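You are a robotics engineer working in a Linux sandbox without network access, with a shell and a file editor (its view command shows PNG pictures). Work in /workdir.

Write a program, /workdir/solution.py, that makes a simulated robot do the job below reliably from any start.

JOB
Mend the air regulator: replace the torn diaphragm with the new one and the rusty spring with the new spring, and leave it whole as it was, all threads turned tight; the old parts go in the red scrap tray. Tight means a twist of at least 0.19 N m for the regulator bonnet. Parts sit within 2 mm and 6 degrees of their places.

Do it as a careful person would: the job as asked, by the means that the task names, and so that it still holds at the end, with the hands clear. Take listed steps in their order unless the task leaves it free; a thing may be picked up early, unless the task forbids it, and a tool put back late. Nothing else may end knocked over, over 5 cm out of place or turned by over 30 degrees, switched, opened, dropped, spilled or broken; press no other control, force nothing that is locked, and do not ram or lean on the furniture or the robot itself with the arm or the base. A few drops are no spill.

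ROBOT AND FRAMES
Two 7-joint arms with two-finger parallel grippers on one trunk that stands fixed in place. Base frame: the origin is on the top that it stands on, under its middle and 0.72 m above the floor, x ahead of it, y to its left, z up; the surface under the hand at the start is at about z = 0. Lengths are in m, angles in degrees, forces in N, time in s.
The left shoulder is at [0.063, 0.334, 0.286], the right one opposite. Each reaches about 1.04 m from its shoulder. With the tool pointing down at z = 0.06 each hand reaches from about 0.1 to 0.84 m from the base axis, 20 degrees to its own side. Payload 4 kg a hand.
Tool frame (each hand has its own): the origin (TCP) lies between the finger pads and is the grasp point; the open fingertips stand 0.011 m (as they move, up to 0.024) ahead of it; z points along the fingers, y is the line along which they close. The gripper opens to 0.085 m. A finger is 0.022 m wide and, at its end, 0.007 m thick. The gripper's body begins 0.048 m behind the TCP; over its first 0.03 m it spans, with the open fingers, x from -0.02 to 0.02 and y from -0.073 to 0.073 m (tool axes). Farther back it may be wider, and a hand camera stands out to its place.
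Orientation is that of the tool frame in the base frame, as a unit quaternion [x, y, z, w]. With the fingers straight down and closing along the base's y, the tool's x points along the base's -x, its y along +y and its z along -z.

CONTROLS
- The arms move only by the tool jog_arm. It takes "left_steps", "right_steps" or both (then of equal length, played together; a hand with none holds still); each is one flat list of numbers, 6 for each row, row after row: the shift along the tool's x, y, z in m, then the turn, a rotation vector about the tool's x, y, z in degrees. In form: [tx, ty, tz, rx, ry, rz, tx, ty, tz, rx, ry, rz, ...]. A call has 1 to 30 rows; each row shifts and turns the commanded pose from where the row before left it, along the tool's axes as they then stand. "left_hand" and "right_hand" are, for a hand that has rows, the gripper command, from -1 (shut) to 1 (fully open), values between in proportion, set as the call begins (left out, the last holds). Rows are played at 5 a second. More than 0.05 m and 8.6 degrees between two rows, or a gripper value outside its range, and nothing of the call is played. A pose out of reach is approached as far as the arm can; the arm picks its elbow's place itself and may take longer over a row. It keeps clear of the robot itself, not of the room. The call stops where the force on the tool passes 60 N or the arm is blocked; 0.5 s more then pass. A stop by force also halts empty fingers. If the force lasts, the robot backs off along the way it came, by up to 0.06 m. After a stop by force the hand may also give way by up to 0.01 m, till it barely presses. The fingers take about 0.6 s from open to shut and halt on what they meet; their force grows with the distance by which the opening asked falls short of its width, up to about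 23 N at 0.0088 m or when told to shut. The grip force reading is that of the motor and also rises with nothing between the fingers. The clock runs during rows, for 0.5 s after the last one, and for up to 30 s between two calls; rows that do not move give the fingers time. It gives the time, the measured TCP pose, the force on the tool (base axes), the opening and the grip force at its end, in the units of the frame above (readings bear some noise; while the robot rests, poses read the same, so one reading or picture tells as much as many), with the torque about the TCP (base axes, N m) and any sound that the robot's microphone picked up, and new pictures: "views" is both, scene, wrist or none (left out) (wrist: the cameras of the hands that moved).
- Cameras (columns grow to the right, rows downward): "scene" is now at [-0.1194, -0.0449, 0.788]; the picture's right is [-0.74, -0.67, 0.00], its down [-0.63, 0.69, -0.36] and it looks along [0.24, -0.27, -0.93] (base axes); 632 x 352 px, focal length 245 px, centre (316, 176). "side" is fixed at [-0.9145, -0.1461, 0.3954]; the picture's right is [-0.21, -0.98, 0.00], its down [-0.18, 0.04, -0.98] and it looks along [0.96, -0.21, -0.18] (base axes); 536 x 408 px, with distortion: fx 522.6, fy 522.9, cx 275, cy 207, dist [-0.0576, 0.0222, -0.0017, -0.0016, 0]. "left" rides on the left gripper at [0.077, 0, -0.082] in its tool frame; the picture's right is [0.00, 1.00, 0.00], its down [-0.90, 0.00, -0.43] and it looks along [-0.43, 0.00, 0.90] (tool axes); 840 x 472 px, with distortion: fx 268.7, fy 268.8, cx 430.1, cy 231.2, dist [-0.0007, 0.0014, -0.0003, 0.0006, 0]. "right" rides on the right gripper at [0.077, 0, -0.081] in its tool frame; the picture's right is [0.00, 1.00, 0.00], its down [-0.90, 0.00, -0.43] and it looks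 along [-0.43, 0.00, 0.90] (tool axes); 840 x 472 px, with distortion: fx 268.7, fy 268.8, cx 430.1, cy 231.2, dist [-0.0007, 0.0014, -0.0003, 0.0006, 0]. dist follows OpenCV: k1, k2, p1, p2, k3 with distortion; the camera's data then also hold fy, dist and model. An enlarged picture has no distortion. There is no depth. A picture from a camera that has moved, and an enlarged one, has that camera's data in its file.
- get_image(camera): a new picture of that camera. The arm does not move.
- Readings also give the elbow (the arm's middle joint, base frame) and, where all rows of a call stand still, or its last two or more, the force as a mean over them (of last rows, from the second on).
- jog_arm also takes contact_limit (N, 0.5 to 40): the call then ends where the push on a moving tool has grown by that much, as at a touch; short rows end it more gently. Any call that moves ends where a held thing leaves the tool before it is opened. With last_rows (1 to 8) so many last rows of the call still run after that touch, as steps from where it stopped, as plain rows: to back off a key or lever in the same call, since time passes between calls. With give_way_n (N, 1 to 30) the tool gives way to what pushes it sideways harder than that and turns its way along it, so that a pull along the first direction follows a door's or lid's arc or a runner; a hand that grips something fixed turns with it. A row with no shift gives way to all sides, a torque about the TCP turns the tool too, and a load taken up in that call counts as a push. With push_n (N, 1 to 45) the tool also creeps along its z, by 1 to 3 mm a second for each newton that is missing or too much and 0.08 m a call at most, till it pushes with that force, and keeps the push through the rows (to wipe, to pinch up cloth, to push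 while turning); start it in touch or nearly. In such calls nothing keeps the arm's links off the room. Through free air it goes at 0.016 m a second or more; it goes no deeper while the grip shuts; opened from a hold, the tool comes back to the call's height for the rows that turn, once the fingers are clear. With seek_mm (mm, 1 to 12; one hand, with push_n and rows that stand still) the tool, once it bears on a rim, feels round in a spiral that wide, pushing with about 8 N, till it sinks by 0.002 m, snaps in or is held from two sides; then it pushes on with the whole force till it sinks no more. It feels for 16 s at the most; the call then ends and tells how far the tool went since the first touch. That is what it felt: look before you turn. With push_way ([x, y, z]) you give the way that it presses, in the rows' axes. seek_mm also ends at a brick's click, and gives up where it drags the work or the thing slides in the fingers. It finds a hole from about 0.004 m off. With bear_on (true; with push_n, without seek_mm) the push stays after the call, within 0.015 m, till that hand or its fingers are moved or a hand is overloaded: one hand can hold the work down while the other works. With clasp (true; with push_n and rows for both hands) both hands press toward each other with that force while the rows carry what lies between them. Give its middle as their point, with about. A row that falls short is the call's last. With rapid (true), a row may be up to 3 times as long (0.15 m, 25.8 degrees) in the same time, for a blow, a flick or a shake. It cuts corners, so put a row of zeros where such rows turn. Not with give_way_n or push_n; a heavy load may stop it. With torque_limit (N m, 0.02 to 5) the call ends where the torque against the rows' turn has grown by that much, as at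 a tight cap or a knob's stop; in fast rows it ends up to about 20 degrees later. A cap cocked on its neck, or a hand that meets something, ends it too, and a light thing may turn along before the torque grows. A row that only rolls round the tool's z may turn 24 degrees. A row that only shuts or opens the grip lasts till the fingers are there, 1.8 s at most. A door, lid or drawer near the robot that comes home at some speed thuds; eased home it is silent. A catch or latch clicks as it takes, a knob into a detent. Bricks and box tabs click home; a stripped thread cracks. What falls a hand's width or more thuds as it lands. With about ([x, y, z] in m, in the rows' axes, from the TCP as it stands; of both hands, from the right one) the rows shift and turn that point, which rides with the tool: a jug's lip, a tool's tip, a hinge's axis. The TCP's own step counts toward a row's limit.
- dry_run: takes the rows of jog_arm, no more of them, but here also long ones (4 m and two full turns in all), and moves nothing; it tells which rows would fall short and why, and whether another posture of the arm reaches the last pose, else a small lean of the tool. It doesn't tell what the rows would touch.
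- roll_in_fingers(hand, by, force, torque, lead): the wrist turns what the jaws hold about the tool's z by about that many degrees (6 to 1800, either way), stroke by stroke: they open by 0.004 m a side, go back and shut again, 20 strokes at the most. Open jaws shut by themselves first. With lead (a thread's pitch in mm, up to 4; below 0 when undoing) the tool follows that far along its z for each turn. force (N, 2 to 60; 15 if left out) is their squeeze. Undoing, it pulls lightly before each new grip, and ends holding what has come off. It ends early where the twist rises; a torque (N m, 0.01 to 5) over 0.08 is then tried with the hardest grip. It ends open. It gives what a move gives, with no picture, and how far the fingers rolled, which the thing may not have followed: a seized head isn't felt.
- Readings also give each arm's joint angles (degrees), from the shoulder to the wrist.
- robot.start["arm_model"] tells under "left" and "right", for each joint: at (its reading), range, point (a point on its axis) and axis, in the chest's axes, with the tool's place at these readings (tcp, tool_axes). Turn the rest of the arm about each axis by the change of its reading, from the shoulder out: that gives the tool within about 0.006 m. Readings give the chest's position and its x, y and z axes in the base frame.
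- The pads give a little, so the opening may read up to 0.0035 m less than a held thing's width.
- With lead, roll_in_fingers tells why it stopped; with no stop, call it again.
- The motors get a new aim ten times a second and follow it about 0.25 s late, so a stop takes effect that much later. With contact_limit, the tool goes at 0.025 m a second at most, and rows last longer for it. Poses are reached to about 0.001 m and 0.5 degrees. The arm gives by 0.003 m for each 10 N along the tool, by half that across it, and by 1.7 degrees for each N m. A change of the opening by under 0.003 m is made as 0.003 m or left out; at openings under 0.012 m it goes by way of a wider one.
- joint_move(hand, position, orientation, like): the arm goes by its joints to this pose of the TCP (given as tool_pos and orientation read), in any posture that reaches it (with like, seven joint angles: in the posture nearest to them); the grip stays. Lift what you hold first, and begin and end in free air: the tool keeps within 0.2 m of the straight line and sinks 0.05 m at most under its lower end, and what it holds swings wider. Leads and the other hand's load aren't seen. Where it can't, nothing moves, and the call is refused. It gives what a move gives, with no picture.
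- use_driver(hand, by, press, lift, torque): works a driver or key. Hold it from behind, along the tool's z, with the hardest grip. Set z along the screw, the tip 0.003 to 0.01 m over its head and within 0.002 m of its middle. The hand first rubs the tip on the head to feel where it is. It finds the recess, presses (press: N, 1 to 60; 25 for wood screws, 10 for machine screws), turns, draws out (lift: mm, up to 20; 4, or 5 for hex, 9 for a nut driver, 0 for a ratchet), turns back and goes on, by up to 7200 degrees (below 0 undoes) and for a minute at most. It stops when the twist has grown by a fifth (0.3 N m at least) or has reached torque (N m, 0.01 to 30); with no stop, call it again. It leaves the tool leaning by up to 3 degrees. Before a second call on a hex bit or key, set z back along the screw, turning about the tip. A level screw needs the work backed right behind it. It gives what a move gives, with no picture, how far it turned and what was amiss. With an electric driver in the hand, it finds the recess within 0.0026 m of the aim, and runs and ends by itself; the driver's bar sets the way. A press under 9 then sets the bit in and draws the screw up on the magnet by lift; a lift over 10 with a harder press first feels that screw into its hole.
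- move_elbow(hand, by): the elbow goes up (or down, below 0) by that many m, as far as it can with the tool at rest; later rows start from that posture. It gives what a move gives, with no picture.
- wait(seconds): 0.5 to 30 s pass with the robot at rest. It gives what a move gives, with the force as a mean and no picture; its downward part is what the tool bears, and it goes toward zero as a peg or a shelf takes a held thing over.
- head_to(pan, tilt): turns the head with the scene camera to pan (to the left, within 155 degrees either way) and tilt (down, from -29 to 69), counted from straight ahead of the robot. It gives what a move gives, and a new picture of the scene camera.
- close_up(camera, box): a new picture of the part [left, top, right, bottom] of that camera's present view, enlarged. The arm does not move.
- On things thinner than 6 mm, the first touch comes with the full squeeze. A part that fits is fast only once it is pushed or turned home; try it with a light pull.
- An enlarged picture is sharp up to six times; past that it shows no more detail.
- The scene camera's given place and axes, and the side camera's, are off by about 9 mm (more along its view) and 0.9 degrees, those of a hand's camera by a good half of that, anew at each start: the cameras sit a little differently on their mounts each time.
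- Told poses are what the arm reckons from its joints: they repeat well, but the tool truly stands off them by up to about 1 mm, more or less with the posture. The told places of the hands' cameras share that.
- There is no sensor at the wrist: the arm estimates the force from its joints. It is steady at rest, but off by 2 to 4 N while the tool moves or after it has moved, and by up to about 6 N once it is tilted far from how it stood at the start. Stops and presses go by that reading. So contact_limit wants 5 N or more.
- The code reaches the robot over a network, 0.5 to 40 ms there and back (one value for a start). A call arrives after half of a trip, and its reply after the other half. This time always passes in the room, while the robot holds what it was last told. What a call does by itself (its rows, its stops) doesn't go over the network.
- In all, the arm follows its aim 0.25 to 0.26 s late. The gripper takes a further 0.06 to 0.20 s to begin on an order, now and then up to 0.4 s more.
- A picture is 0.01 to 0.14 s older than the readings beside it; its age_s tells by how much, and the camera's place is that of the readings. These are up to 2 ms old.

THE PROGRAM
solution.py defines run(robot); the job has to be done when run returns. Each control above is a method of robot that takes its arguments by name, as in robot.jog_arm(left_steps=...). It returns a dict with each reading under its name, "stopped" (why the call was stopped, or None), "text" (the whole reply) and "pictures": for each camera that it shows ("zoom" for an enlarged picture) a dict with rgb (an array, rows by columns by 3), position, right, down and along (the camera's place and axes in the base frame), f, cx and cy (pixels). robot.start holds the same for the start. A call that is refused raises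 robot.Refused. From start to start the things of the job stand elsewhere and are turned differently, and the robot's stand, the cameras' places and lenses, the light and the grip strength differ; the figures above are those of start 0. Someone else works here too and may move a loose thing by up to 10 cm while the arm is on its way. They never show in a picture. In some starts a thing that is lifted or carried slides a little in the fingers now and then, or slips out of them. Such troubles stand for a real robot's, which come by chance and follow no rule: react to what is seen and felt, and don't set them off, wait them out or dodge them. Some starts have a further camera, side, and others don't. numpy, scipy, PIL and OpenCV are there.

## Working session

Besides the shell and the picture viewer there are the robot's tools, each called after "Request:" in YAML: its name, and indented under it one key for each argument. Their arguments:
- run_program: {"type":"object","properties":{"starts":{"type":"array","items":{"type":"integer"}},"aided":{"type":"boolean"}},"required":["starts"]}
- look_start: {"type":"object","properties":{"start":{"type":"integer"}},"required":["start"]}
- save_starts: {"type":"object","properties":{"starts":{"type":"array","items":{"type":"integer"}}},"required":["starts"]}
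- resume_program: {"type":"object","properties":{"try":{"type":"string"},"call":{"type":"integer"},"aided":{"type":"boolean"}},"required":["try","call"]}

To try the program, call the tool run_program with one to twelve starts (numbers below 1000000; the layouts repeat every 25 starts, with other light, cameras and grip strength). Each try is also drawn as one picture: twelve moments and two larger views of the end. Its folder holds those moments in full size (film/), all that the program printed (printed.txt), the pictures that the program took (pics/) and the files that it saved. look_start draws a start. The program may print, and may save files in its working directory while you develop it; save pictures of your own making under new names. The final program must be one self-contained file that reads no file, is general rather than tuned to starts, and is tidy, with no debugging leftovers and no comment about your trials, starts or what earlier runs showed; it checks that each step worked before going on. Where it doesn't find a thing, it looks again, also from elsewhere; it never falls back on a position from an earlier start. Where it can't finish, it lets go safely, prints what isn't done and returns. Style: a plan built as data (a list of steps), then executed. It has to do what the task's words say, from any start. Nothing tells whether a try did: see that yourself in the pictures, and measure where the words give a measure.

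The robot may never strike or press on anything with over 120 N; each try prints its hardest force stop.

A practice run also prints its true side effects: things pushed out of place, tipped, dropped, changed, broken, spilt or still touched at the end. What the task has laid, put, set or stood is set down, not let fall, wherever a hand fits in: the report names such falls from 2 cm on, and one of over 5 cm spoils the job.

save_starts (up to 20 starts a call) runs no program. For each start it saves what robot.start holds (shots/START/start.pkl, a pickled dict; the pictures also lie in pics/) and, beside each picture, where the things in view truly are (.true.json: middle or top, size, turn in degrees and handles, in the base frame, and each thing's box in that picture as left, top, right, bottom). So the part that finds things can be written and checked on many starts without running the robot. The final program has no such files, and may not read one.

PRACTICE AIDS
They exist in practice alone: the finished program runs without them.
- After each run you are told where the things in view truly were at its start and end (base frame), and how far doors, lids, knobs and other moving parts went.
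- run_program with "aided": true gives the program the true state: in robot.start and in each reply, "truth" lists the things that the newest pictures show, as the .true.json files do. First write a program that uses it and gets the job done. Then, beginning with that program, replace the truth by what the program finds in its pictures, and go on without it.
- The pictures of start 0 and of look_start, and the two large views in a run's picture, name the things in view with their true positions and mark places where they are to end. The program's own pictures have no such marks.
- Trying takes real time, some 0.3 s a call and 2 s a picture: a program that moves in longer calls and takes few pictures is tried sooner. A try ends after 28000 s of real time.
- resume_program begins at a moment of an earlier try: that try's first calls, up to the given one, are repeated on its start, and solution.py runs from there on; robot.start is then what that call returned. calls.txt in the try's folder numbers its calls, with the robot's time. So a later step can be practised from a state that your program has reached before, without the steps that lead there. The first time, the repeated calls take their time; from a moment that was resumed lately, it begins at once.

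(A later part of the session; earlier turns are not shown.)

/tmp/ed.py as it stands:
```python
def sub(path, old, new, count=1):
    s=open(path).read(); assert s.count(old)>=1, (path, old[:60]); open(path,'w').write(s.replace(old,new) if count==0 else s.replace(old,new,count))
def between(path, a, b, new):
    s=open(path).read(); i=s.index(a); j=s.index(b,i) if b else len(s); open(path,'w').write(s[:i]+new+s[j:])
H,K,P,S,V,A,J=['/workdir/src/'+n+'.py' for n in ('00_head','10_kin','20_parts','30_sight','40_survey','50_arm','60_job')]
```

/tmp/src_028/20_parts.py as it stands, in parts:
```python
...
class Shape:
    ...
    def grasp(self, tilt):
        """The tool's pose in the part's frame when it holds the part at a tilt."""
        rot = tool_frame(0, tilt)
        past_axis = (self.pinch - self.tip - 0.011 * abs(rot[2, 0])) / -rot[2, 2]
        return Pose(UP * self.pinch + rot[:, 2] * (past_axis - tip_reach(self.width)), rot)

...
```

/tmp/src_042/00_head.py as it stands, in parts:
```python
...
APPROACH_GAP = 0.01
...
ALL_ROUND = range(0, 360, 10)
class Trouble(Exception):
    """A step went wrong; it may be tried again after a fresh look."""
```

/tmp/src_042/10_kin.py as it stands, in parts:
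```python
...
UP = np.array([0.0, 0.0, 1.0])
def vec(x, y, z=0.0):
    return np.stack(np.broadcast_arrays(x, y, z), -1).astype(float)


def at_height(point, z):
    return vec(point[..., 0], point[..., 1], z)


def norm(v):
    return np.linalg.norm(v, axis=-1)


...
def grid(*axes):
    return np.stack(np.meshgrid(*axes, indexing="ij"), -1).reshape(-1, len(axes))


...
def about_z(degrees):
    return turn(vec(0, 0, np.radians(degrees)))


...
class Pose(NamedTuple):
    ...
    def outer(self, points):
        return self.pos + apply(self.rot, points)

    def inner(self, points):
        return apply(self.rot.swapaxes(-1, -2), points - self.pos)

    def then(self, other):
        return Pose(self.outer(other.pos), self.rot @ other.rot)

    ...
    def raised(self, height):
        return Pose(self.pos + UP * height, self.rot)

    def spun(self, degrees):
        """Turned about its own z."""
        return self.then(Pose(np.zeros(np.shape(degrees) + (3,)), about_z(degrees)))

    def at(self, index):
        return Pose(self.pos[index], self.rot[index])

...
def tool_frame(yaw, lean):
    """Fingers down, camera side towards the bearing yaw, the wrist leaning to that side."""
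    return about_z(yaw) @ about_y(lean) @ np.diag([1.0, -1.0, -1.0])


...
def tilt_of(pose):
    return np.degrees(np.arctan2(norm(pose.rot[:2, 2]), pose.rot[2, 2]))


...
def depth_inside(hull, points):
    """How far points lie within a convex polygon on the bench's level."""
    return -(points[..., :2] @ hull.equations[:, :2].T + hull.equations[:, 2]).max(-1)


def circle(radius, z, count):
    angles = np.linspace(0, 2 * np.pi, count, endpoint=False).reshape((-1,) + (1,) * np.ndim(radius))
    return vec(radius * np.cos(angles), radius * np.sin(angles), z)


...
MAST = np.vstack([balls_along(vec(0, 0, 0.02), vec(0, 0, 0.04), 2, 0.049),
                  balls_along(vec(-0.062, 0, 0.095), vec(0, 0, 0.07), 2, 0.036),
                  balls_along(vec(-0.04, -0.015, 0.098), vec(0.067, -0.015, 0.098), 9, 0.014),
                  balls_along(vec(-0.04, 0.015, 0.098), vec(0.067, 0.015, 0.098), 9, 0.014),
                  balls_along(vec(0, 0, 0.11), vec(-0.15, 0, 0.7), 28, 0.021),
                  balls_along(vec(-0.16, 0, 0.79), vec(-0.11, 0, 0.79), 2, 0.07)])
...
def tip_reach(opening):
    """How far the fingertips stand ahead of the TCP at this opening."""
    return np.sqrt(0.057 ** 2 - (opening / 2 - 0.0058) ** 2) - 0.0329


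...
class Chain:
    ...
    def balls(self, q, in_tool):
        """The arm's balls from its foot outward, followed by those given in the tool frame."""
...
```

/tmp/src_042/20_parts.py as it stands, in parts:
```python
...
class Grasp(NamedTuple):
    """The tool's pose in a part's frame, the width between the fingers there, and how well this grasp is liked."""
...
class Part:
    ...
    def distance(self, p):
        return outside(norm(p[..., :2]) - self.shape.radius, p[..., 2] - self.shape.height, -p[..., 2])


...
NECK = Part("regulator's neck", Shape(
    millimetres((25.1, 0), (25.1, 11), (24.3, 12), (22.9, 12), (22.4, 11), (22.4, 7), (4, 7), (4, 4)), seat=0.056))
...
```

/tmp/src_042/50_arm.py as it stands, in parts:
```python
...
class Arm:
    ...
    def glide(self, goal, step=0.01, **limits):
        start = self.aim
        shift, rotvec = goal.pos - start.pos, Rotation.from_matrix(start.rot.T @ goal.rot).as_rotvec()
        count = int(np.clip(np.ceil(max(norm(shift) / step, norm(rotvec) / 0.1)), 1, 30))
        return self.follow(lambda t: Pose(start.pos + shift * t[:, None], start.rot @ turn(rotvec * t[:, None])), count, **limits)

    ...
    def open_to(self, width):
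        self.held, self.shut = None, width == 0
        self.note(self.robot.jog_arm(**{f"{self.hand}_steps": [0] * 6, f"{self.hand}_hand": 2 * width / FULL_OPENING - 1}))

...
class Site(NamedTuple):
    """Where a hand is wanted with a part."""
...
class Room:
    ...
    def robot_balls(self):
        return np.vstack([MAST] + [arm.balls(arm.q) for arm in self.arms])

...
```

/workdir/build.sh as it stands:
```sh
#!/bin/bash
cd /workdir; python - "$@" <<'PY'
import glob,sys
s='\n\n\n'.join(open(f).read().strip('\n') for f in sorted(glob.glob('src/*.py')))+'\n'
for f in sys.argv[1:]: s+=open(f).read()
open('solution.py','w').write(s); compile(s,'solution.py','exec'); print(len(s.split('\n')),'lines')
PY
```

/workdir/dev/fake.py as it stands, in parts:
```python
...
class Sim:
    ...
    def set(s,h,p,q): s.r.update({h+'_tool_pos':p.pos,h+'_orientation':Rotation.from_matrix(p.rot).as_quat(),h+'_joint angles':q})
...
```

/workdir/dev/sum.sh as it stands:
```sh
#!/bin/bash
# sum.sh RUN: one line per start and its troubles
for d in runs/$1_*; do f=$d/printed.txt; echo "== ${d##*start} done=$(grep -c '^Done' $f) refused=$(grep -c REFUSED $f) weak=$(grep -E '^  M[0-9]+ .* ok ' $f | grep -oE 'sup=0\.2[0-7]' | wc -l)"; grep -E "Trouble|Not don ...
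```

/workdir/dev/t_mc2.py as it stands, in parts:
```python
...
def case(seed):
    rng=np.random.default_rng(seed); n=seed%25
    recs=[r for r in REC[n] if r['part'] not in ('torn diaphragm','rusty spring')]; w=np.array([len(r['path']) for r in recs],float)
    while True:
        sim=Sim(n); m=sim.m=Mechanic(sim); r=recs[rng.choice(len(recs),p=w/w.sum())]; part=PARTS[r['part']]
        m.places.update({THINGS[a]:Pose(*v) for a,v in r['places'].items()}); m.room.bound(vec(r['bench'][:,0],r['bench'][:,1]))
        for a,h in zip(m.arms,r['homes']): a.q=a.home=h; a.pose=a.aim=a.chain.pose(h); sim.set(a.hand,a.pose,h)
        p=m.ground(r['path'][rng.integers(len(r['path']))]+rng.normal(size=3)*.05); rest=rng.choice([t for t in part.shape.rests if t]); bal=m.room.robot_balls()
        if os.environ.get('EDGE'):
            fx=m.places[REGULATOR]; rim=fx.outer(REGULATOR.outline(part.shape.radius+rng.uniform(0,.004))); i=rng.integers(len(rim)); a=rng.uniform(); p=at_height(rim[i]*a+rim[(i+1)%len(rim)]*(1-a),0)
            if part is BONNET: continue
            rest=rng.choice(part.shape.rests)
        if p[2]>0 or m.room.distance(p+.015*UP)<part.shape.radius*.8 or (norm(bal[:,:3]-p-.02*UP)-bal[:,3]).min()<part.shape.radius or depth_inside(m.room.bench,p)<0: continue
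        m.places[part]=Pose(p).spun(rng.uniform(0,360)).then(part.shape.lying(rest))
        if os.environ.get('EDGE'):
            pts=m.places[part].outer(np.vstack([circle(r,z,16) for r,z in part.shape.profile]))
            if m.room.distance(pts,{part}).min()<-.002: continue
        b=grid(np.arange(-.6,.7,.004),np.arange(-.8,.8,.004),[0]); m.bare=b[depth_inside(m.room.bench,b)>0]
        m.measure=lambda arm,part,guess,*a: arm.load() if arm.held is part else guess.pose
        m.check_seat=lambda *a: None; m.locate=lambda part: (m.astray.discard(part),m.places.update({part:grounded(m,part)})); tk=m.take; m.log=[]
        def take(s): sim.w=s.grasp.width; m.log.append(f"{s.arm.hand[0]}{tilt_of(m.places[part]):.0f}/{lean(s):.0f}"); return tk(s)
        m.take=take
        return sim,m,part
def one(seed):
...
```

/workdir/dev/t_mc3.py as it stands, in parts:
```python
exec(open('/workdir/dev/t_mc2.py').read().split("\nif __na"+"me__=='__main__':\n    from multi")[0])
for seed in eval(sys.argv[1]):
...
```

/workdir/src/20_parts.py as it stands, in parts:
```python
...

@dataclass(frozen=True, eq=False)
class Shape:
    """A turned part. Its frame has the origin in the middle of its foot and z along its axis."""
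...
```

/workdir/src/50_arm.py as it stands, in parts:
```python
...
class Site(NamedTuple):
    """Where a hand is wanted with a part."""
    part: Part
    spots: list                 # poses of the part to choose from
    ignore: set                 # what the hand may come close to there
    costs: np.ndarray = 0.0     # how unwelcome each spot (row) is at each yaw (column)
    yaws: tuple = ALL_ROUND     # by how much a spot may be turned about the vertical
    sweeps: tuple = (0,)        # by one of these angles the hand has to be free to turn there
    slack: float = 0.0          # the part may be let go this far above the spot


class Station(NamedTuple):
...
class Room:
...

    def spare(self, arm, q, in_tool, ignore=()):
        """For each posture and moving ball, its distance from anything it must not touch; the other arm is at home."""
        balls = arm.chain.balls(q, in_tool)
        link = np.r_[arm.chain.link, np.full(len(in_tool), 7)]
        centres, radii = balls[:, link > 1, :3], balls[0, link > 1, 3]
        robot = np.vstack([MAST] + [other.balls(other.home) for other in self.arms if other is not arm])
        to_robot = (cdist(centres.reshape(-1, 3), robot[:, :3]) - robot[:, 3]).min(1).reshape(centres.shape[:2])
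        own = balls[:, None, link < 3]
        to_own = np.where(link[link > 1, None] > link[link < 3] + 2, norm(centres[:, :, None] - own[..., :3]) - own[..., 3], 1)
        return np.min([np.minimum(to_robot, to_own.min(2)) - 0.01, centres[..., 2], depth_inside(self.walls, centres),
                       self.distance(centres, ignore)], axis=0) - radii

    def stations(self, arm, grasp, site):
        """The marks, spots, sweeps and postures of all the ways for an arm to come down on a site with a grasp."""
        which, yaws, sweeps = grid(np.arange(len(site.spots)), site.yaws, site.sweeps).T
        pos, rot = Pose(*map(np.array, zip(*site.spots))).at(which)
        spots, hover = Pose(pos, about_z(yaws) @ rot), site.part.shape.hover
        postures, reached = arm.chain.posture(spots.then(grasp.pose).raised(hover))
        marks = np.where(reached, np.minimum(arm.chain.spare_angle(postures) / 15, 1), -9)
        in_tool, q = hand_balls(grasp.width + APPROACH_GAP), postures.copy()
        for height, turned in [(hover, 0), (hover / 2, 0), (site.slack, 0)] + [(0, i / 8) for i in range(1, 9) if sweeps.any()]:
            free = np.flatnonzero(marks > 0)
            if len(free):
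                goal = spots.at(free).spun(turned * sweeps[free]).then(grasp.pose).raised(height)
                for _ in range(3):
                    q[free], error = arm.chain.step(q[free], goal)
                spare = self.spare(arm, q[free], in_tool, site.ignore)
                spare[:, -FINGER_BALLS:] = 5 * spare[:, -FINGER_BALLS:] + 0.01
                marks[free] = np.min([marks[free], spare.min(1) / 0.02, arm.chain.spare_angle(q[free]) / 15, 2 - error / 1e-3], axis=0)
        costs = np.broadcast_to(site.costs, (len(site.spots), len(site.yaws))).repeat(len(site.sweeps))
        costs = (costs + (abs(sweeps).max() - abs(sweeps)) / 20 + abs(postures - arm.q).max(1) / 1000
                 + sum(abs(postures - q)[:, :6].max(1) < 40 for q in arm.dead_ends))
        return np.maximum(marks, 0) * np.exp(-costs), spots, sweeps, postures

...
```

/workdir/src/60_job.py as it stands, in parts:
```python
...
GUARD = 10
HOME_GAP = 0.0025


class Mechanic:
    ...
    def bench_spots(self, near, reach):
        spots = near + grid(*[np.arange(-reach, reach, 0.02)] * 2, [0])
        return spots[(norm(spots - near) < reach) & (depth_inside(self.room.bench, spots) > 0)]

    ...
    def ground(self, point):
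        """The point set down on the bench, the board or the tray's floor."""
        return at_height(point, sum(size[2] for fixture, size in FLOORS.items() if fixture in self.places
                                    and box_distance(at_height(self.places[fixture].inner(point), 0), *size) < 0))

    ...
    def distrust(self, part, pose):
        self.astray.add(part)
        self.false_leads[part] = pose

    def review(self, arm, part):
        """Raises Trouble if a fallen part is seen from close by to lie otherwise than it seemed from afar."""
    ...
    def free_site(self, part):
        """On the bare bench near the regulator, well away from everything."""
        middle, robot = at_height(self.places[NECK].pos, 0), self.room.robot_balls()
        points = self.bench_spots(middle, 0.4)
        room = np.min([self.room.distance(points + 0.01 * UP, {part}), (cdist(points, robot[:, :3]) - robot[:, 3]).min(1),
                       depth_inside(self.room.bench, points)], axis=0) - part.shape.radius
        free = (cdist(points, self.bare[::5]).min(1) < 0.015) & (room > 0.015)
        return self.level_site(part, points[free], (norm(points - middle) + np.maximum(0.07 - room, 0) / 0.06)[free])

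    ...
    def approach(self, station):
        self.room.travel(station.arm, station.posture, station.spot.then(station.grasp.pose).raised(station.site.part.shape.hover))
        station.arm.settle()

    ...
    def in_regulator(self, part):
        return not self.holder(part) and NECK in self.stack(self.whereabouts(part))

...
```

Request:
run_program:
  starts: [2003,13,24,4,7,17,9,22]
  aided: true

```text
start 2003: the program ran to its end; ended at 701 s after 386 calls; force stops 0; side effects: none; picture: runs/048_start2003/film.png
truly, at the start (base frame, m): new diaphragm middle [0.094, 0.07, 0.009], turned 48.0 degrees; new spring middle [0.207, 0.083, 0.017], turned -87.0 degrees; regulator bonnet middle [0.12, 0.185, 0.094], turned -90.0 degrees; scrap top [0.177, -0.088, 0.004], turned -93.0 degrees; regulator leaflet middle [0.482, 0.165, 0.133], turned -85.0 degrees; red scrap tray middle [0.177, -0.088, 0.015], turned -93.0 degrees
truly, at the end (base frame, m): new diaphragm middle [0.12, 0.185, 0.072], turned 18.0 degrees; regulator bonnet middle [0.12, 0.185, 0.094], turned 155.0 degrees; torn diaphragm middle [0.157, -0.087, 0.013], turned -60.0 degrees; rusty spring middle [0.217, -0.09, 0.021], turned -92.0 degrees; scrap top [0.177, -0.088, 0.004], turned -93.0 degrees
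.0 tiltNone @701
END regulator leaflet [0.482, 0.165, 0.133] z[0.0, 0.265] yaw-85.0 tilt0 @687
END red scrap tray [0.177, -0.088, 0.015] z[0.0, 0.03] yaw-93.0 tilt0 @687
END torn diaphragm [0.157, -0.087, 0.013] z[0.004, 0.022] yaw-60.0 tilt0 @701
END rusty spring [0.217, -0.09, 0.021] z[0.004, 0.038] yaw-92.0 tilt0 @701
END spring button [0.12, 0.186, 0.103] z[0.095, 0.111] yaw-107.0 tilt0 @701

start 13: the program ran to its end; ended at 387 s after 225 calls; force stops 0; side effects: none; picture: runs/048_start13/film.png
truly, at the start (base frame, m): new diaphragm middle [0.198, -0.334, 0.009], turned 107.0 degrees; new spring middle [0.228, -0.208, 0.017], turned 26.0 degrees; regulator bonnet middle [0.095, -0.209, 0.094], turned -45.0 degrees; scrap top [0.318, -0.389, 0.004], turned -42.0 degrees; regulator leaflet middle [0.377, -0.152, 0.133], turned -46.0 degrees; red scrap tray middle [0.318, -0.389, 0.015], turned -42.0 degrees
truly, at the end (base frame, m): new diaphragm middle [0.23, -0.345, 0.01], turned -22.0 degrees; new spring middle [0.228, -0.208, 0.017], turned 26.0 degrees; spring button middle [0.156, 0.111, 0.008], turned -155.0 degrees; regulator bonnet middle [-0.084, -0.127, 0.037], turned 105.0 degrees; torn diaphragm middle [0.293, -0.42, 0.013], turned -5.0 degrees; rusty spring middle [0.332, -0.375, 0.021], turned 13.0 degrees; scrap top [0.32, -0.392, 0.004], turned -41.0 degrees; regulator leaflet middle [0.377, -0.152, 0.133], turned -46.0 degrees
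-41.0 tiltNone @387
END regulator leaflet [0.377, -0.152, 0.133] z[0.0, 0.265] yaw-46.0 tilt0 @387
END red scrap tray [0.32, -0.392, 0.015] z[0.0, 0.03] yaw-41.0 tilt0 @366
END spring button [0.156, 0.111, 0.008] z[0.0, 0.016] yaw-155.0 tilt0 @387
END torn diaphragm [0.293, -0.42, 0.013] z[0.004, 0.022] yaw-5.0 tilt0 @387
END rusty spring [0.332, -0.375, 0.021] z[0.004, 0.038] yaw13.0 tilt0 @387

start 24: the program ran to its end; ended at 1268 s after 452 calls; force stops 0; side effects: none; picture: runs/048_start24/film.png
truly, at the start (base frame, m): new diaphragm middle [0.184, -0.47, 0.009], turned 129.0 degrees; new spring middle [0.192, -0.113, 0.017], turned 37.0 degrees; regulator bonnet middle [0.095, -0.209, 0.094], turned -45.0 degrees; scrap top [0.374, -0.401, 0.004], turned -58.0 degrees; regulator leaflet middle [0.419, -0.046, 0.133], turned -48.0 degrees; red scrap tray middle [0.374, -0.401, 0.015], turned -58.0 degrees
truly, at the end (base frame, m): new diaphragm middle [0.096, -0.209, 0.072], turned 88.0 degrees; new spring middle [0.096, -0.209, 0.084], turned -12.0 degrees; spring button middle [0.096, -0.209, 0.103], turned 156.0 degrees; regulator bonnet middle [0.095, -0.209, 0.094], turned 96.0 degrees; torn diaphragm middle [0.34, -0.424, 0.013], turned 2.0 degrees; rusty spring middle [0.391, -0.391, 0.021], turned 25.0 degrees; scrap top [0.374, -0.402, 0.004], turned -57.0 degrees; regulator leaflet middle [0.419, -0.046, 0.133], turned -48.0 degrees
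ltNone @1268
END regulator leaflet [0.419, -0.046, 0.133] z[0.0, 0.265] yaw-48.0 tilt0 @1268
END red scrap tray [0.374, -0.402, 0.015] z[0.0, 0.03] yaw-57.0 tilt0 @1262
END spring button [0.096, -0.209, 0.103] z[0.095, 0.111] yaw156.0 tilt0 @1268
END torn diaphragm [0.34, -0.424, 0.013] z[0.004, 0.022] yaw2.0 tilt0 @1268
END rusty spring [0.391, -0.391, 0.021] z[0.004, 0.038] yaw25.0 tilt0 @1268

start 4: the program ran to its end; ended at 725 s after 403 calls; force stops 0; side effects: none; picture: runs/048_start4/film.png
truly, at the start (base frame, m): new diaphragm middle [0.186, 0.06, 0.009], turned -6.0 degrees; new spring middle [0.253, 0.007, 0.017], turned -16.0 degrees; regulator bonnet middle [0.08, -0.085, 0.094], turned 90.0 degrees; scrap top [0.034, 0.148, 0.004], turned 74.0 degrees
truly, at the end (base frame, m): new diaphragm middle [0.08, -0.085, 0.072], turned -26.0 degrees; new spring middle [0.08, -0.086, 0.084], turned -63.0 degrees; regulator bonnet middle [0.08, -0.085, 0.094], turned -125.0 degrees; torn diaphragm middle [-0.003, 0.159, 0.013], turned 10.0 degrees; rusty spring middle [0.049, 0.122, 0.021], turned 60.0 degrees; scrap top [0.034, 0.148, 0.004], turned 74.0 degrees
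yaw74.0 tiltNone @725
END red scrap tray [0.034, 0.148, 0.015] z[0.0, 0.03] yaw74.0 tilt0 @719
END regulator leaflet [-0.223, 0.047, 0.133] z[0.0, 0.265] yaw86.0 tilt0 @719
END torn diaphragm [-0.003, 0.159, 0.013] z[0.004, 0.022] yaw10.0 tilt0 @725
END rusty spring [0.049, 0.122, 0.021] z[0.004, 0.038] yaw60.0 tilt0 @725
END spring button [0.08, -0.086, 0.103] z[0.095, 0.111] yaw81.0 tilt0 @725

start 7: the program ran to its end; ended at 481 s after 269 calls; force stops 0; side effects: none; picture: runs/048_start7/film.png
truly, at the start (base frame, m): new diaphragm middle [0.197, 0.279, 0.009], turned 17.0 degrees; new spring middle [0.24, 0.125, 0.017], turned -35.0 degrees; regulator bonnet middle [0.13, 0.165, 0.094], turned 90.0 degrees; scrap top [0.209, 0.469, 0.004], turned 75.0 degrees; red scrap tray middle [0.209, 0.469, 0.015], turned 75.0 degrees
truly, at the end (base frame, m): new diaphragm middle [0.13, 0.165, 0.072], turned -3.0 degrees; new spring middle [0.131, 0.165, 0.084], turned -35.0 degrees; spring button middle [-0.022, 0.057, 0.011], turned 106.0 degrees; regulator bonnet middle [0.151, -0.036, 0.037], turned -6.0 degrees; torn diaphragm middle [0.166, 0.458, 0.013], turned 150.0 degrees; rusty spring middle [0.209, 0.466, 0.021], turned 11.0 degrees; scrap top [0.209, 0.469, 0.004], turned 75.0 degrees; red scrap tray middle [0.209, 0.469, 0.015], turned 75.0 degrees
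5.0 tiltNone @481
END red scrap tray [0.209, 0.469, 0.015] z[0.0, 0.03] yaw75.0 tilt0 @481
END regulator leaflet [-0.211, 0.289, 0.133] z[0.0, 0.265] yaw84.0 tilt0 @437
END spring button [-0.022, 0.057, 0.011] z[-0.001, 0.023] yaw106.0 tilt90 @481
END torn diaphragm [0.166, 0.458, 0.013] z[0.004, 0.022] yaw150.0 tilt0 @481
END rusty spring [0.209, 0.466, 0.021] z[0.004, 0.038] yaw11.0 tilt0 @481

start 17: the program ran to its end; ended at 650 s after 380 calls; force stops 0; side effects: none; picture: runs/048_start17/film.png
truly, at the start (base frame, m): new diaphragm middle [0.163, -0.209, 0.009], turned -40.0 degrees; new spring middle [0.003, -0.259, 0.017], turned 97.0 degrees; regulator bonnet middle [0.025, -0.138, 0.094], turned -45.0 degrees; scrap top [0.225, -0.369, 0.004], turned -60.0 degrees; regulator leaflet middle [0.221, 0.061, 0.133], turned -33.0 degrees; red scrap tray middle [0.225, -0.369, 0.015], turned -60.0 degrees
truly, at the end (base frame, m): new diaphragm middle [0.025, -0.138, 0.072], turned -19.0 degrees; new spring middle [0.025, -0.138, 0.084], turned 8.0 degrees; spring button middle [0.024, -0.138, 0.103], turned -46.0 degrees; regulator bonnet middle [0.025, -0.138, 0.094], turned 133.0 degrees; torn diaphragm middle [0.21, -0.378, 0.013], turned -86.0 degrees; rusty spring middle [0.264, -0.349, 0.021], turned -65.0 degrees; scrap top [0.225, -0.369, 0.004], turned -60.0 degrees; regulator leaflet middle [0.221, 0.061, 0.133], turned -33.0 degrees
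0 tiltNone @650
END regulator leaflet [0.221, 0.061, 0.133] z[0.0, 0.265] yaw-33.0 tilt0 @650
END red scrap tray [0.225, -0.369, 0.015] z[0.0, 0.03] yaw-60.0 tilt0 @646
END torn diaphragm [0.21, -0.378, 0.013] z[0.004, 0.022] yaw-86.0 tilt0 @650
END rusty spring [0.264, -0.349, 0.021] z[0.004, 0.038] yaw-65.0 tilt0 @650
END spring button [0.024, -0.138, 0.103] z[0.095, 0.111] yaw-46.0 tilt0 @650

start 9: the program ran to its end; ended at 624 s after 371 calls; force stops 0; side effects: none; picture: runs/048_start9/film.png
truly, at the start (base frame, m): new diaphragm middle [0.225, -0.124, 0.009], turned 138.0 degrees; new spring middle [0.047, -0.088, 0.017], turned -168.0 degrees; regulator bonnet middle [0.08, -0.185, 0.094], turned 90.0 degrees; scrap top [0.113, 0.14, 0.004], turned 104.0 degrees
truly, at the end (base frame, m): new diaphragm middle [0.08, -0.185, 0.072], turned -148.0 degrees; new spring middle [0.08, -0.186, 0.084], turned -112.0 degrees; regulator bonnet middle [0.08, -0.185, 0.094], turned -88.0 degrees; torn diaphragm middle [0.088, 0.155, 0.013], turned 50.0 degrees; rusty spring middle [0.136, 0.126, 0.021], turned -9.0 degrees; scrap top [0.113, 0.14, 0.004], turned 104.0 degrees
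aw104.0 tiltNone @624
END regulator leaflet [-0.251, -0.162, 0.133] z[0.0, 0.265] yaw79.0 tilt0 @614
END red scrap tray [0.113, 0.14, 0.015] z[0.0, 0.03] yaw104.0 tilt0 @614
END spring button [0.08, -0.186, 0.103] z[0.095, 0.111] yaw79.0 tilt0 @624
END torn diaphragm [0.088, 0.155, 0.013] z[0.004, 0.022] yaw50.0 tilt0 @624
END rusty spring [0.136, 0.126, 0.021] z[0.004, 0.038] yaw-9.0 tilt0 @624

start 22: the program ran to its end; ended at 463 s after 281 calls; force stops 0; side effects: rg bonnet is still touched; picture: runs/048_start22/film.png
truly, at the start (base frame, m): new diaphragm middle [0.252, 0.005, 0.009], turned -103.0 degrees; new spring middle [0.031, -0.11, 0.017], turned 53.0 degrees; regulator bonnet middle [0.13, -0.035, 0.094], turned 90.0 degrees; scrap top [0.162, 0.161, 0.004], turned -6.0 degrees; red scrap tray middle [0.162, 0.161, 0.015], turned -6.0 degrees
truly, at the end (base frame, m): new diaphragm middle [0.13, -0.035, 0.072], turned -108.0 degrees; new spring middle [0.13, -0.035, 0.084], turned 107.0 degrees; spring button middle [0.13, -0.035, 0.103], turned 90.0 degrees; regulator bonnet middle [0.056, -0.266, 0.022], turned -70.0 degrees; torn diaphragm middle [0.185, 0.177, 0.013], turned 150.0 degrees; rusty spring middle [0.141, 0.142, 0.021], turned 120.0 degrees; scrap top [0.162, 0.161, 0.004], turned -6.0 degrees; red scrap tray middle [0.162, 0.161, 0.015], turned -6.0 degrees
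aw-6.0 tiltNone @463
END red scrap tray [0.162, 0.161, 0.015] z[0.0, 0.03] yaw-6.0 tilt0 @463
END regulator leaflet [-0.196, 0.022, 0.133] z[0.0, 0.265] yaw88.0 tilt0 @434
END torn diaphragm [0.185, 0.177, 0.013] z[0.004, 0.022] yaw150.0 tilt0 @463
END rusty spring [0.141, 0.142, 0.021] z[0.004, 0.038] yaw120.0 tilt0 @463
END spring button [0.13, -0.035, 0.103] z[0.095, 0.111] yaw90.0 tilt0 @463
```

```bash
cd /workdir; dev/sum.sh 048 | uniq -c | cut -c5-150; cat dev/story.sh; for s in 13 7 22; do echo "=== $s"; awk '/DROP/{f=1} f' runs/048_start$s/printed.txt | grep -E "DROP|CHOOSE|^  M[0-9]|Trouble|left -?0|REFUSED" | sed -E 's/ moved=\[[^]]*\]//; s/ cpu=.*//; s/while trying to //' | cut -c1-210 | uniq | head -22; done
```

```text
  1 == 13 done=14 refused=0 weak=1
  1 Trouble fit the new diaphragm: the new diaphragm slipped in the fingers.
  5 Trouble fit the new diaphragm: no hand can get at the new diaphragm.
  1 Not done: fit the new diaphragm; fit the new spring; put the spring button back; put the bonnet back; screw the bonnet tight; take the hands
  1 == 17 done=18 refused=0 weak=2
  1 Trouble fit the new diaphragm: the new diaphragm slipped in the fingers.
  1 == 2003 done=18 refused=0 weak=1
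  1 Trouble lay the spring button aside: the spring button slipped in the fingers.
  1 Trouble put the bonnet back: the regulator bonnet is not where it was.
  1 == 22 done=17 refused=0 weak=4
  1 Trouble lay the bonnet aside: the regulator bonnet slipped in the fingers.
  6 Trouble put the bonnet back: no hand can get at the regulator bonnet.
  1 Not done: put the bonnet back; screw the bonnet tight; take the hands away.
  1 == 24 done=18 refused=0 weak=3
  1 Trouble scrap the torn diaphragm: the torn diaphragm slipped in the fingers.
  1 Trouble fit the new spring: the new spring slipped in the fingers.
  1 == 4 done=18 refused=1 weak=1
  1 Trouble lay the bonnet aside: the regulator bonnet slipped in the fingers.
  1 Trouble put the bonnet back: the regulator bonnet is not where it was.
  1 == 7 done=16 refused=0 weak=1
  1 Trouble unscrew the bonnet: the regulator bonnet slipped in the fingers.
  1 Trouble lay the spring button aside: the spring button slipped in the fingers.
  6 Trouble put the spring button back: no hand can get at the spring button.
  1 Not done: put the spring button back; put the bonnet back; screw the bonnet tight; take the hands away.
  1 == 9 done=18 refused=0 weak=0
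  1 Trouble fit the new diaphragm: the new diaphragm slipped in the fingers.
#!/bin/bash
# story.sh RUN_start [width] [lines]: choices, troubles and weak or tilted measures
grep -E "Trouble|Not done|REFUSED|DROP|CHOOSE.*rest=[1-9]|STOP.*(blocked|passed)|Error|^  M[0-9]+ .*( ok .*tilt=([1-9][0-9]|[6-9])|HELD.* NO | NO  )" runs/$1/printed.txt | sed 's/jog_a //; s/cpu=.*//; s/truth=//; s/while trying to //; s/{.*} //; s/moved=\[[^]]*\] //; s/  */ /g; s/spring button/button/g; s/regulator bonnet/bonnet/g' | cut -c1-${2:-150} | head -${3:-40}
=== 13
  DROP new diaphragm from [ 0.125  -0.2288  0.1225]
Trouble fit the new diaphragm: the new diaphragm slipped in the fingers.
  M23 new diaphragm sup=0.10 NO {0: 0.07, 136: 0.1, 180: 0.06} pos=[ 0.2155 -0.101   0.0168] tilt=136.0 err=[-19.8 240.7   0.3] truth=[0.23, -0.345, 0.01] z[-0.015, 0.036] yaw-22.0 tilt136 @350
  M24 new diaphragm sup=0.37 ok {0: 0.01, 136: 0.37, 180: 0.02} pos=[ 0.2253 -0.3519  0.0169] tilt=136.0 err=[-1.1 -1.8  0.4] truth=[0.23, -0.345, 0.01] z[-0.015, 0.036] yaw-22.0 tilt136 @350
Trouble fit the new diaphragm: no hand can get at the new diaphragm.
  M25 new diaphragm sup=0.34 ok {0: 0.03, 136: 0.34, 180: 0.08} pos=[ 0.2264 -0.3473  0.0167] tilt=136.0 err=[0.1 2.8 0.2] truth=[0.23, -0.345, 0.01] z[-0.015, 0.036] yaw-22.0 tilt136 @366
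Trouble fit the new diaphragm: no hand can get at the new diaphragm.
  M26 new diaphragm sup=0.34 ok {0: 0.03, 136: 0.34, 180: 0.09} pos=[ 0.2264 -0.3473  0.0167] tilt=136.0 err=[0.1 2.8 0.2] truth=[0.23, -0.345, 0.01] z[-0.015, 0.036] yaw-22.0 tilt136 @366
Trouble fit the new diaphragm: no hand can get at the new diaphragm.
  M27 new diaphragm sup=0.35 ok {0: 0.03, 136: 0.35, 180: 0.08} pos=[ 0.2264 -0.3473  0.0167] tilt=136.0 err=[0.1 2.7 0.2] truth=[0.23, -0.345, 0.01] z[-0.015, 0.036] yaw-22.0 tilt136 @366
Trouble fit the new diaphragm: no hand can get at the new diaphragm.
  M28 new diaphragm sup=0.34 ok {0: 0.03, 136: 0.34, 180: 0.07} pos=[ 0.2264 -0.3473  0.0167] tilt=136.0 err=[0.1 2.7 0.2] truth=[0.23, -0.345, 0.01] z[-0.015, 0.036] yaw-22.0 tilt136 @366
Trouble fit the new diaphragm: no hand can get at the new diaphragm.
=== 7
  DROP spring button from [0.078  0.1722 0.109 ]
Trouble lay the spring button aside: the spring button slipped in the fingers.
  M10 spring button sup=0.08 NO {0: 0.03, 57: 0.07, 90: 0.08, 180: 0.04} pos=[0.0777 0.1759 0.0231] tilt=90.0 err=[107.1 115.9  12.1] truth=[-0.022, 0.057, 0.011] z[-0.001, 0.023] yaw106.0 tilt90 @221
  M11 spring button sup=0.15 NO {0: 0.01, 57: 0.15, 90: 0.01, 180: 0.01} pos=[0.0042 0.0361 0.0061] tilt=57.0 err=[ 25.4 -27.6  -0.6] truth=[-0.022, 0.057, 0.011] z[-0.001, 0.023] yaw106.0 tilt90 @221
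  M12 spring button sup=0.47 ok {0: 0.17, 57: 0.22, 90: 0.47, 180: 0.12} pos=[-0.0148  0.0583  0.011 ] tilt=90.0 err=[-0.4 -0.9  0. ] truth=[-0.022, 0.057, 0.011] z[-0.001, 0.023] yaw106.0 tilt90 @253
  CHOOSE rusty spring right mark=0.95 lean=30 rest=0
  M13 rusty spring sup=0.48 ok  pos=[0.1294 0.1651 0.067 ] tilt=0.0 err=[-0.6  0.1 -0. ] truth=[0.13, 0.165, 0.084] z[0.067, 0.101] yaw91.0 tilt0 @274
  M14 rusty spring HELD sup=0.50 ok {0: 0.5, 1: 0.45} pos=[0.1298 0.1648 0.1171] tilt=0.6 err=[-0.4 -0.2  0.1] truth=[0.13, 0.165, 0.134] z[0.117, 0.151] yaw91.0 tilt0 @284
  M15 rusty spring HELD sup=0.43 ok {0: 0.43, 1: 0.38} pos=[0.2088 0.4666 0.0541] tilt=0.5 err=[0.9 0.7 0.1] truth=[0.208, 0.466, 0.071] z[0.054, 0.088] yaw11.0 tilt1 @294
  left 0.0000
  M16 rusty spring sup=0.41 ok  pos=[0.2089 0.4672 0.0037] tilt=0.0 err=[-0.1  1.2 -0.3] truth=[0.209, 0.466, 0.021] z[0.004, 0.038] yaw11.0 tilt0 @308
  CHOOSE torn diaphragm left mark=0.89 lean=30 rest=0
  M17 torn diaphragm sup=0.53 ok  pos=[0.1301 0.1645 0.0633] tilt=0.0 err=[ 0.1 -0.5  0.3] truth=[0.13, 0.165, 0.072] z[0.063, 0.081] yaw90.0 tilt0 @326
  M18 torn diaphragm HELD sup=0.53 ok {0: 0.53, 1: 0.48} pos=[0.1298 0.1645 0.1136] tilt=0.2 err=[-0.2 -0.5  0.6] truth=[0.13, 0.165, 0.122] z[0.113, 0.131] yaw90.0 tilt0 @335
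  M19 torn diaphragm HELD sup=0.54 ok {0: 0.54, 1: 0.49} pos=[0.1656 0.4577 0.0544] tilt=0.3 err=[ 0.6 -0.3  0.4] truth=[0.165, 0.458, 0.063] z[0.054, 0.072] yaw150.0 tilt0 @342
  left 0.0006
  M20 torn diaphragm sup=0.55 ok  pos=[0.1658 0.4579 0.0044] tilt=0.0 err=[-0.2 -0.1  0.4] truth=[0.166, 0.458, 0.013] z[0.004, 0.022] yaw150.0 tilt0 @351
  CHOOSE new diaphragm right mark=0.94 lean=-0 rest=0
  M21 new diaphragm sup=0.54 ok  pos=[ 0.1967  0.2792 -0.0002] tilt=0.0 err=[-0.3  0.2 -0.2] truth=[0.197, 0.279, 0.009] z[0.0, 0.018] yaw17.0 tilt0 @363
  M22 new diaphragm HELD sup=0.56 ok {0: 0.56, 1: 0.51} pos=[0.1965 0.2791 0.0497] tilt=0.4 err=[ 0.5  0.1 -0.3] truth=[0.196, 0.279, 0.059] z[0.05, 0.068] yaw17.0 tilt0 @372
  M23 new diaphragm HELD sup=0.57 ok {0: 0.57, 1: 0.52} pos=[0.1301 0.1644 0.1128] tilt=0.2 err=[ 0.1 -0.6 -0.2] truth=[0.13, 0.165, 0.122] z[0.113, 0.131] yaw-3.0 tilt0 @377
  M24 regulator's neck sup=0.49 ok  pos=[0.1297 0.1644 0.0554] tilt=0.0 err=[-0.3 -0.6 -0.6] truth=
=== 22
  DROP regulator bonnet from [ 0.1021 -0.0807  0.1674]
Trouble lay the bonnet aside: the regulator bonnet slipped in the fingers.
  M5 regulator bonnet sup=0.07 NO {0: 0.0, 104: 0.07} pos=[0.1193 0.0578 0.0312] tilt=104.5 err=[ 98.6 330.3  -0. ] truth=[0.056, -0.266, 0.022] z[-0.025, 0.069] yaw-69.0 tilt105 @183
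  M6 regulator bonnet sup=0.35 ok {0: 0.03, 104: 0.35} pos=[ 0.0196 -0.2609  0.0314] tilt=104.5 err=[-0.9  0.6  0.1] truth=[0.056, -0.266, 0.022] z[-0.025, 0.069] yaw-69.0 tilt105 @183
  CHOOSE spring button left mark=0.96 lean=-0 rest=0
  M7 spring button sup=0.43 ok  pos=[ 0.1291 -0.0346  0.0951] tilt=0.0 err=[-0.9  0.4  0.1] truth=[0.13, -0.035, 0.103] z[0.095, 0.111] yaw90.0 tilt0 @196
  M8 spring button HELD sup=0.48 ok {0: 0.48, 1: 0.43} pos=[ 0.1287 -0.0343  0.1451] tilt=0.1 err=[-0.3  0.7  0.1] truth=[0.129, -0.035, 0.153] z[0.145, 0.161] yaw90.0 tilt0 @205
  M9 spring button HELD sup=0.49 ok {0: 0.49, 1: 0.44} pos=[ 0.23   -0.1947  0.0501] tilt=0.3 err=[-1.   0.3  0.1] truth=[0.231, -0.195, 0.058] z[0.05, 0.066] yaw70.0 tilt0 @209
  left 0.0004
  M10 spring button sup=0.53 ok  pos=[ 0.2297 -0.1949 -0.0001] tilt=0.0 err=[-1.3  0.1 -0.1] truth=[0.231, -0.195, 0.008] z[0.0, 0.016] yaw70.0 tilt0 @218
  CHOOSE rusty spring right mark=0.92 lean=10 rest=0
  M11 rusty spring sup=0.46 ok  pos=[ 0.1307 -0.0352  0.0668] tilt=0.0 err=[ 0.7 -0.2 -0.2] truth=[0.13, -0.035, 0.084] z[0.067, 0.101] yaw90.0 tilt0 @234
  M12 rusty spring HELD sup=0.49 ok {0: 0.49, 1: 0.44} pos=[ 0.1302 -0.035   0.1164] tilt=0.5 err=[ 0.3 -0.1  0.4] truth=[0.13, -0.035, 0.133] z[0.116, 0.15] yaw90.0 tilt0 @244
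  M13 rusty spring HELD sup=0.45 ok {0: 0.45, 1: 0.4} pos=[0.1412 0.1421 0.0538] tilt=0.4 err=[ 0.1  0.  -0.2] truth=[0.141, 0.142, 0.071] z[0.054, 0.088] yaw120.0 tilt1 @252
  left 0.0002
  M14 rusty spring sup=0.39 ok  pos=[0.1422 0.1425 0.0038] tilt=0.0 err=[ 1.2  0.5 -0.2] truth=[0.141, 0.142, 0.021] z[0.004, 0.038] yaw120.0 tilt0 @264
  CHOOSE torn diaphragm right mark=0.93 lean=10 rest=0
  M15 torn diaphragm sup=0.46 ok  pos=[ 0.1306 -0.0348  0.0632] tilt=0.0 err=[0.6 0.2 0.2] truth=[0.13, -0.035, 0.072] z[0.063, 0.081] yaw90.0 tilt0 @270
  M16 torn diaphragm HELD sup=0.52 ok {0: 0.52, 1: 0.47} pos=[ 0.1301 -0.0348  0.1133] tilt=0.1 err=[0.1 0.2 0.3] truth=[0.13, -0.035, 0.122] z[0.113, 0.131] yaw90.0 tilt0 @279
  M17 torn diaphragm HELD sup=0.54 ok {0: 0.54, 1: 0.49} pos=[0.1853 0.1786 0.0539] tilt=0.6 err=[ 0.3  0.5 -0.1] truth=[0.185, 0.178, 0.063] z[0.054, 0.072] yaw150.0 tilt0 @285
  left -0.0001
  M18 torn diaphragm sup=0.54 ok  pos=[0.1848 0.1782 0.0045] tilt=0.0 err=[-0.2  1.2  0.5] truth=[0.185, 0.177, 0.013] z[0.004, 0.022] yaw150.0 tilt0 @295
```

```bash
cd /workdir && ./build.sh && cp -r src /tmp/src_048 && cat > /tmp/e4.py <<'EOF'
exec(open('/tmp/ed.py').read())
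sub(A,'''    slack: float = 0.0          # the part may be let go this far above the spot
''','''    slack: float = 0.0          # the part may be let go this far above the spot
    shove: float = 0.0          # the hand has to be free to go this far along the spot's x
''')
sub(A,'''        for height, turned in [(hover, 0), (hover / 2, 0), (site.slack, 0)] + [(0, i / 8) for i in range(1, 9) if sweeps.any()]:
''','''        work = [(0, i / 8) for i in range(1, 9) if sweeps.any() or site.shove]
        for height, done in [(hover, 0), (hover / 2, 0), (site.slack, 0)] + work:
''')
sub(A,'''                goal = spots.at(free).spun(turned * sweeps[free]).then(grasp.pose).raised(height)
''','''                goal = spots.at(free).spun(done * sweeps[free]).then(Pose(vec(done * site.shove, 0))).then(grasp.pose).raised(height)
''')
sub(A,"spare = self.spare(arm, q[free], in_tool, site.ignore)","spare = self.spare(arm, q[free], in_tool, site.ignore | {site.part} if done else site.ignore)")
sub(A,'''    def spare(self, arm, q, in_tool''','''    def clearance(self, points, part):
        """How far points lie from the other things, the robot and the bench's edge."""
        robot = self.robot_balls()
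        to_robot = (cdist(points.reshape(-1, 3), robot[:, :3]) - robot[:, 3]).min(1).reshape(points.shape[:-1])
        return np.min([self.distance(points, {part}), to_robot, depth_inside(self.bench, points)], axis=0)

    def spare(self, arm, q, in_tool''')
between(J,"        middle, robot = at_height(self.places[NECK].pos, 0)","        free = (cdist(points",'''        middle = at_height(self.places[NECK].pos, 0)
        points = self.bench_spots(middle, 0.4)
        room = self.room.clearance(points + 0.01 * UP, part) - part.shape.radius
''')
sub(J,'''            self.astray.add(part)
            raise Trouble(f"no hand can get at the {part.name}")
        return best
''','''            if not self.in_regulator(part):
                self.dislodge(part)
            self.astray.add(part)
            raise Trouble(f"no hand can get at the {part.name}")
        return best

    def dislodge(self, part):
        """Shoves a part that lies against something out into the open with the shut fingers, if there is a way."""
        place, ways = self.places[part], circle(SHOVE, 0, len(ALL_ROUND))
        outline = place.outer(circle(*np.transpose(part.shape.profile), 12).reshape(-1, 3))
        middle = self.ground((outline.min(0) + outline.max(0)) / 2)
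        room = self.room.clearance(outline + np.linspace(0 * ways, ways, 7)[:, :, None], part).min(2)
        costs = np.where(room.min(0) > room[0] - 0.003, np.maximum(0.05 - room[-1], 0) / 0.01, np.inf)
        back = norm((outline - middle)[:, :2]).max() + 0.025
        site = Site(part, [Pose(middle)], set(), costs, shove=SHOVE + 0.015)
        station = max((self.room.station(arm, grasp, site) for arm in self.arms for grasp in shoves(back)),
                      key=lambda station: station.mark * station.grasp.liking)
        if station.mark > 0:
            arm, start, way = station.arm, station.spot.then(station.grasp.pose), station.spot.rot[:, 0]
            arm.open_to(0)
            self.approach(station)
            if not arm.glide(start, step=0.005, contact_limit=GUARD):
                arm.glide(Pose(start.pos + way * site.shove, start.rot), step=0.003, contact_limit=GUARD)
                self.places[part] = Pose(place.pos + way * SHOVE, place.rot)
            arm.glide(Pose(arm.aim.pos - way * 0.01, start.rot).raised(part.shape.hover))
''')
sub(J,"HOME_GAP = 0.0025\n","HOME_GAP = 0.0025\nSHOVE = 0.06\n")
sub(P,'''@dataclass(frozen=True, eq=False)
class Shape:''','''def shoves(back):
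    """The ways to set the shut fingers on a level, so far behind a thing that is to be pushed along x."""
    for yaw, lean, aside in grid(range(0, 360, 45), (0, 25, 45, -25), (0, 0.008, -0.008)):
        rot = tool_frame(yaw, lean)
        tip = vec(-back, aside, 0.004 + 0.011 * abs(rot[2, 0]))
        yield Grasp(Pose(tip - rot[:, 2] * tip_reach(0), rot), -APPROACH_GAP, 0.3 if aside else 1.0)


@dataclass(frozen=True, eq=False)
class Shape:''')
s=open('/workdir/dev/t_mc2.py').read()
s=s.replace("""        b=grid(np.arange(-.6""","""        if os.environ.get('ROLL'):
            pl=m.places[part]; pts=pl.outer(np.vstack([circle(r,z,16) for r,z in part.shape.profile])); way=about_z(rng.uniform(0,360))[:,0]; D=np.arange(0,.25,.001)
            c=m.room.clearance(pts+D[:,None,None]*way,part).min(1)+.002; i=(c<0).argmax()
            if i==0 or depth_inside(m.room.bench,pts+D[i]*way).min()<.005: continue
            m.places[part]=Pose(pl.pos+way*(D[i]-rng.uniform(0,.004)),pl.rot)
        b=grid(np.arange(-.6""")
s=s.replace("        m.take=take\n","        m.take=take; dl=m.dislodge\n        def dis(part):\n            p0=m.places[part].pos; sim.w=0.\n            if not os.environ.get('NOSHOVE'): dl(part); m.log.append('S' if norm(m.places[part].pos-p0)>0 else 'x')\n        m.dislodge=dis\n")
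open('/workdir/dev/t_mc2.py','w').write(s)
EOF
python /tmp/e4.py; export OMP_NUM_THREADS=1 OPENBLAS_NUM_THREADS=1; ROLL=1 timeout 570 python dev/t_mc2.py "range(0,50)" | sed 's/no hand can get at the /nohand/' | cut -c1-130
```

```text
1689 lines
0 spring button False x x x x x x {'nohand': 6} 0 11
1 spring button False x x x x x x {'nohand': 6} 0 10
3 new diaphragm True S r136/-35 r0/20 {'nohand': 1} 76 6
5 spring button True S r180/45 l90/35 l0/10 {'nohand': 1} 144 16
7 regulator bonnet True S l104/10 r0/10 {'nohand': 1} 129 13
12 spring button True l180/45 r90/35 r0/20 {'the left arm has no free way': 1} 114 25
14 spring button False x x x x x x {'nohand': 6} 0 11
15 regulator bonnet False x x x x x x {'nohand': 6} 0 13
22 spring button True S l57/28 l0/-0 {'nohand': 1} 70 6
23 spring button True l180/-35 l180/-45 l90/15 r90/-35 l0/10 {} 185 25
27 spring button True S r57/45 l57/-45 l0/10 {'nohand': 1} 131 13
30 regulator bonnet False x x x x x x {'nohand': 6} 0 13
32 spring button False x x x x x x {'nohand': 6} 0 18
35 new diaphragm True S l136/-45 l0/10 {'nohand': 1} 70 6
40 spring button False x x x x x x {'nohand': 6} 0 16
41 regulator bonnet False x x x x x x {'nohand': 6} 0 11
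44 spring button False x x x x x x {'nohand': 6} 0 11
ok 41 of 50 takes 2.78 sim 97.0 cpu 10.9
```

```bash
cd /workdir && export OMP_NUM_THREADS=1 OPENBLAS_NUM_THREADS=1; cat > dev/t_mc4.py <<'EOF'
exec(open('/workdir/dev/t_mc2.py').read().split("\nif __na"+"me__=='__main__':\n    from multi")[0])
for seed in eval(sys.argv[1]):
    sim,m,part=case(seed); place=m.places[part]; ways=circle(SHOVE,0,36); outline=place.outer(circle(*np.transpose(part.shape.profile),12).reshape(-1,3))
    room=m.room.clearance(outline+np.linspace(0*ways,ways,7)[:,:,None],part).min(2); ok=room.min(0)>room[0]-.003
    near={t.name:round(float((t.distance(p.inner(outline))).min())*1000) for t,p in m.places.items() if t is not part}
    for n,b in [('mast',MAST)]+[(a.hand,a.balls(a.q)) for a in m.arms]: near[n]=round(float((cdist(outline,b[:,:3])-b[:,3]).min())*1000)
    print(seed,part.name,round(tilt_of(place)),outline.mean(0).round(3),'ways',ok.sum(),'best end',room[-1][ok].max().round(3) if ok.any() else None,{k:v for k,v in near.items() if v<40})
EOF
ROLL=1 python dev/t_mc4.py "(0,1,14,15,30,32,40,41,44)"
```

```text
0 spring button 57 [ 0.025 -0.274  0.011] ways 9 best end 0.041 {'regulator': 24, 'right': 0}
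1 spring button 180 [-0.016 -0.305  0.006] ways 22 best end 0.057 {'right': -1}
14 spring button 90 [ 0.015 -0.276  0.011] ways 11 best end 0.047 {'regulator': 31, 'right': 1}
15 regulator bonnet 104 [-0.024 -0.297  0.019] ways 14 best end 0.046 {'regulator': 36, 'right': 0}
30 regulator bonnet 104 [-0.062 -0.021  0.019] ways 18 best end 0.053 {'mast': 0}
32 spring button 180 [0.137 0.01  0.006] ways 22 best end 0.036 {'regulator bonnet': 2}
40 spring button 180 [ 0.027 -0.051  0.006] ways 22 best end 0.043 {'mast': -2}
41 regulator bonnet 104 [-0.075 -0.004  0.019] ways 10 best end 0.035 {'leaflet': 10, 'mast': 8}
44 spring button 90 [ 0.056 -0.272  0.011] ways 21 best end 0.046 {'right': -1}
```

```bash
cd /workdir && export OMP_NUM_THREADS=1 OPENBLAS_NUM_THREADS=1; for v in "(0, 25, 45, -25), (0, 0.011, -0.011)" "(0, 25, 45, -25, -45), (0, 0.011, -0.011)" "(0, 25, 45, -25, -45), (0, 0.014, -0.014)"; do python - "$v" <<'EOF'
import re,sys
p='/workdir/src/20_parts.py'; s=open(p).read(); s=re.sub(r"grid\(range\(0, 360, 45\), .*\):","grid(range(0, 360, 45), "+sys.argv[1]+"):",s); open(p,'w').write(s)
EOF
echo "$v"; ROLL=1 timeout 190 python dev/t_mc2.py "(0,1,14,15,30,32,40,41,44)" | sed 's/no hand can get at the /nohand/' | cut -c1-60 | awk '{printf "%s | ", $0} END{print ""}' | sed 's/spring //g; s/regulator //g; s/{[^|]*//g'; done
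```

```text
(0, 25, 45, -25), (0, 0.011, -0.011)
0 button False x x x x x x | 1 button False x x x x x x | 14 button False x x x x x x | 15 bonnet False x x x x x x | 30 bonnet False x x x x x x | 32 button False x x x x x x | 40 button False x x x x x x | 41 bonnet False x x x x x x | 44 button False x x x x x x | ok 0 of 9 takes nan sim nan cpu 13.2 | 
(0, 25, 45, -25, -45), (0, 0.011, -0.011)
0 button False x x x x x x | 1 button False x x x x x x | 14 button False x x x x x x | 15 bonnet False x x x x x x | 30 bonnet False x x x x x x | 32 button False x x x x x x | 40 button False x x x x x x | 41 bonnet False x x x x x x | 44 button False x x x x x x | ok 0 of 9 takes nan sim nan cpu 15.1 | 
(0, 25, 45, -25, -45), (0, 0.014, -0.014)
0 button False x x x x x x | 1 button False x x x x x x | 14 button False x x x x x x | 15 bonnet False x x x x x x | 30 bonnet False x x x x x x | 32 button False x x x x x x | 40 button True S l180/-45 l90/-25 l0/10 | 41 bonnet False x x x x x x | 44 button False S x x x x x | ok 1 of 9 takes 4.0 sim 110.0 cpu 15.8 | 
numpy/_core/fromnumeric.py:3860: RuntimeWarning: Mean of empty slice.
  return _methods._mean(a, axis=axis, dtype=dtype,
numpy/_core/_methods.py:144: RuntimeWarning: invalid value encountered in scalar divide
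  ret = ret.dtype.type(ret / rcount)
numpy/_core/fromnumeric.py:3860: RuntimeWarning: Mean of empty slice.
  return _methods._mean(a, axis=axis, dtype=dtype,
numpy/_core/_methods.py:144: RuntimeWarning: invalid value encountered in scalar divide
  ret = ret.dtype.type(ret / rcount)
```

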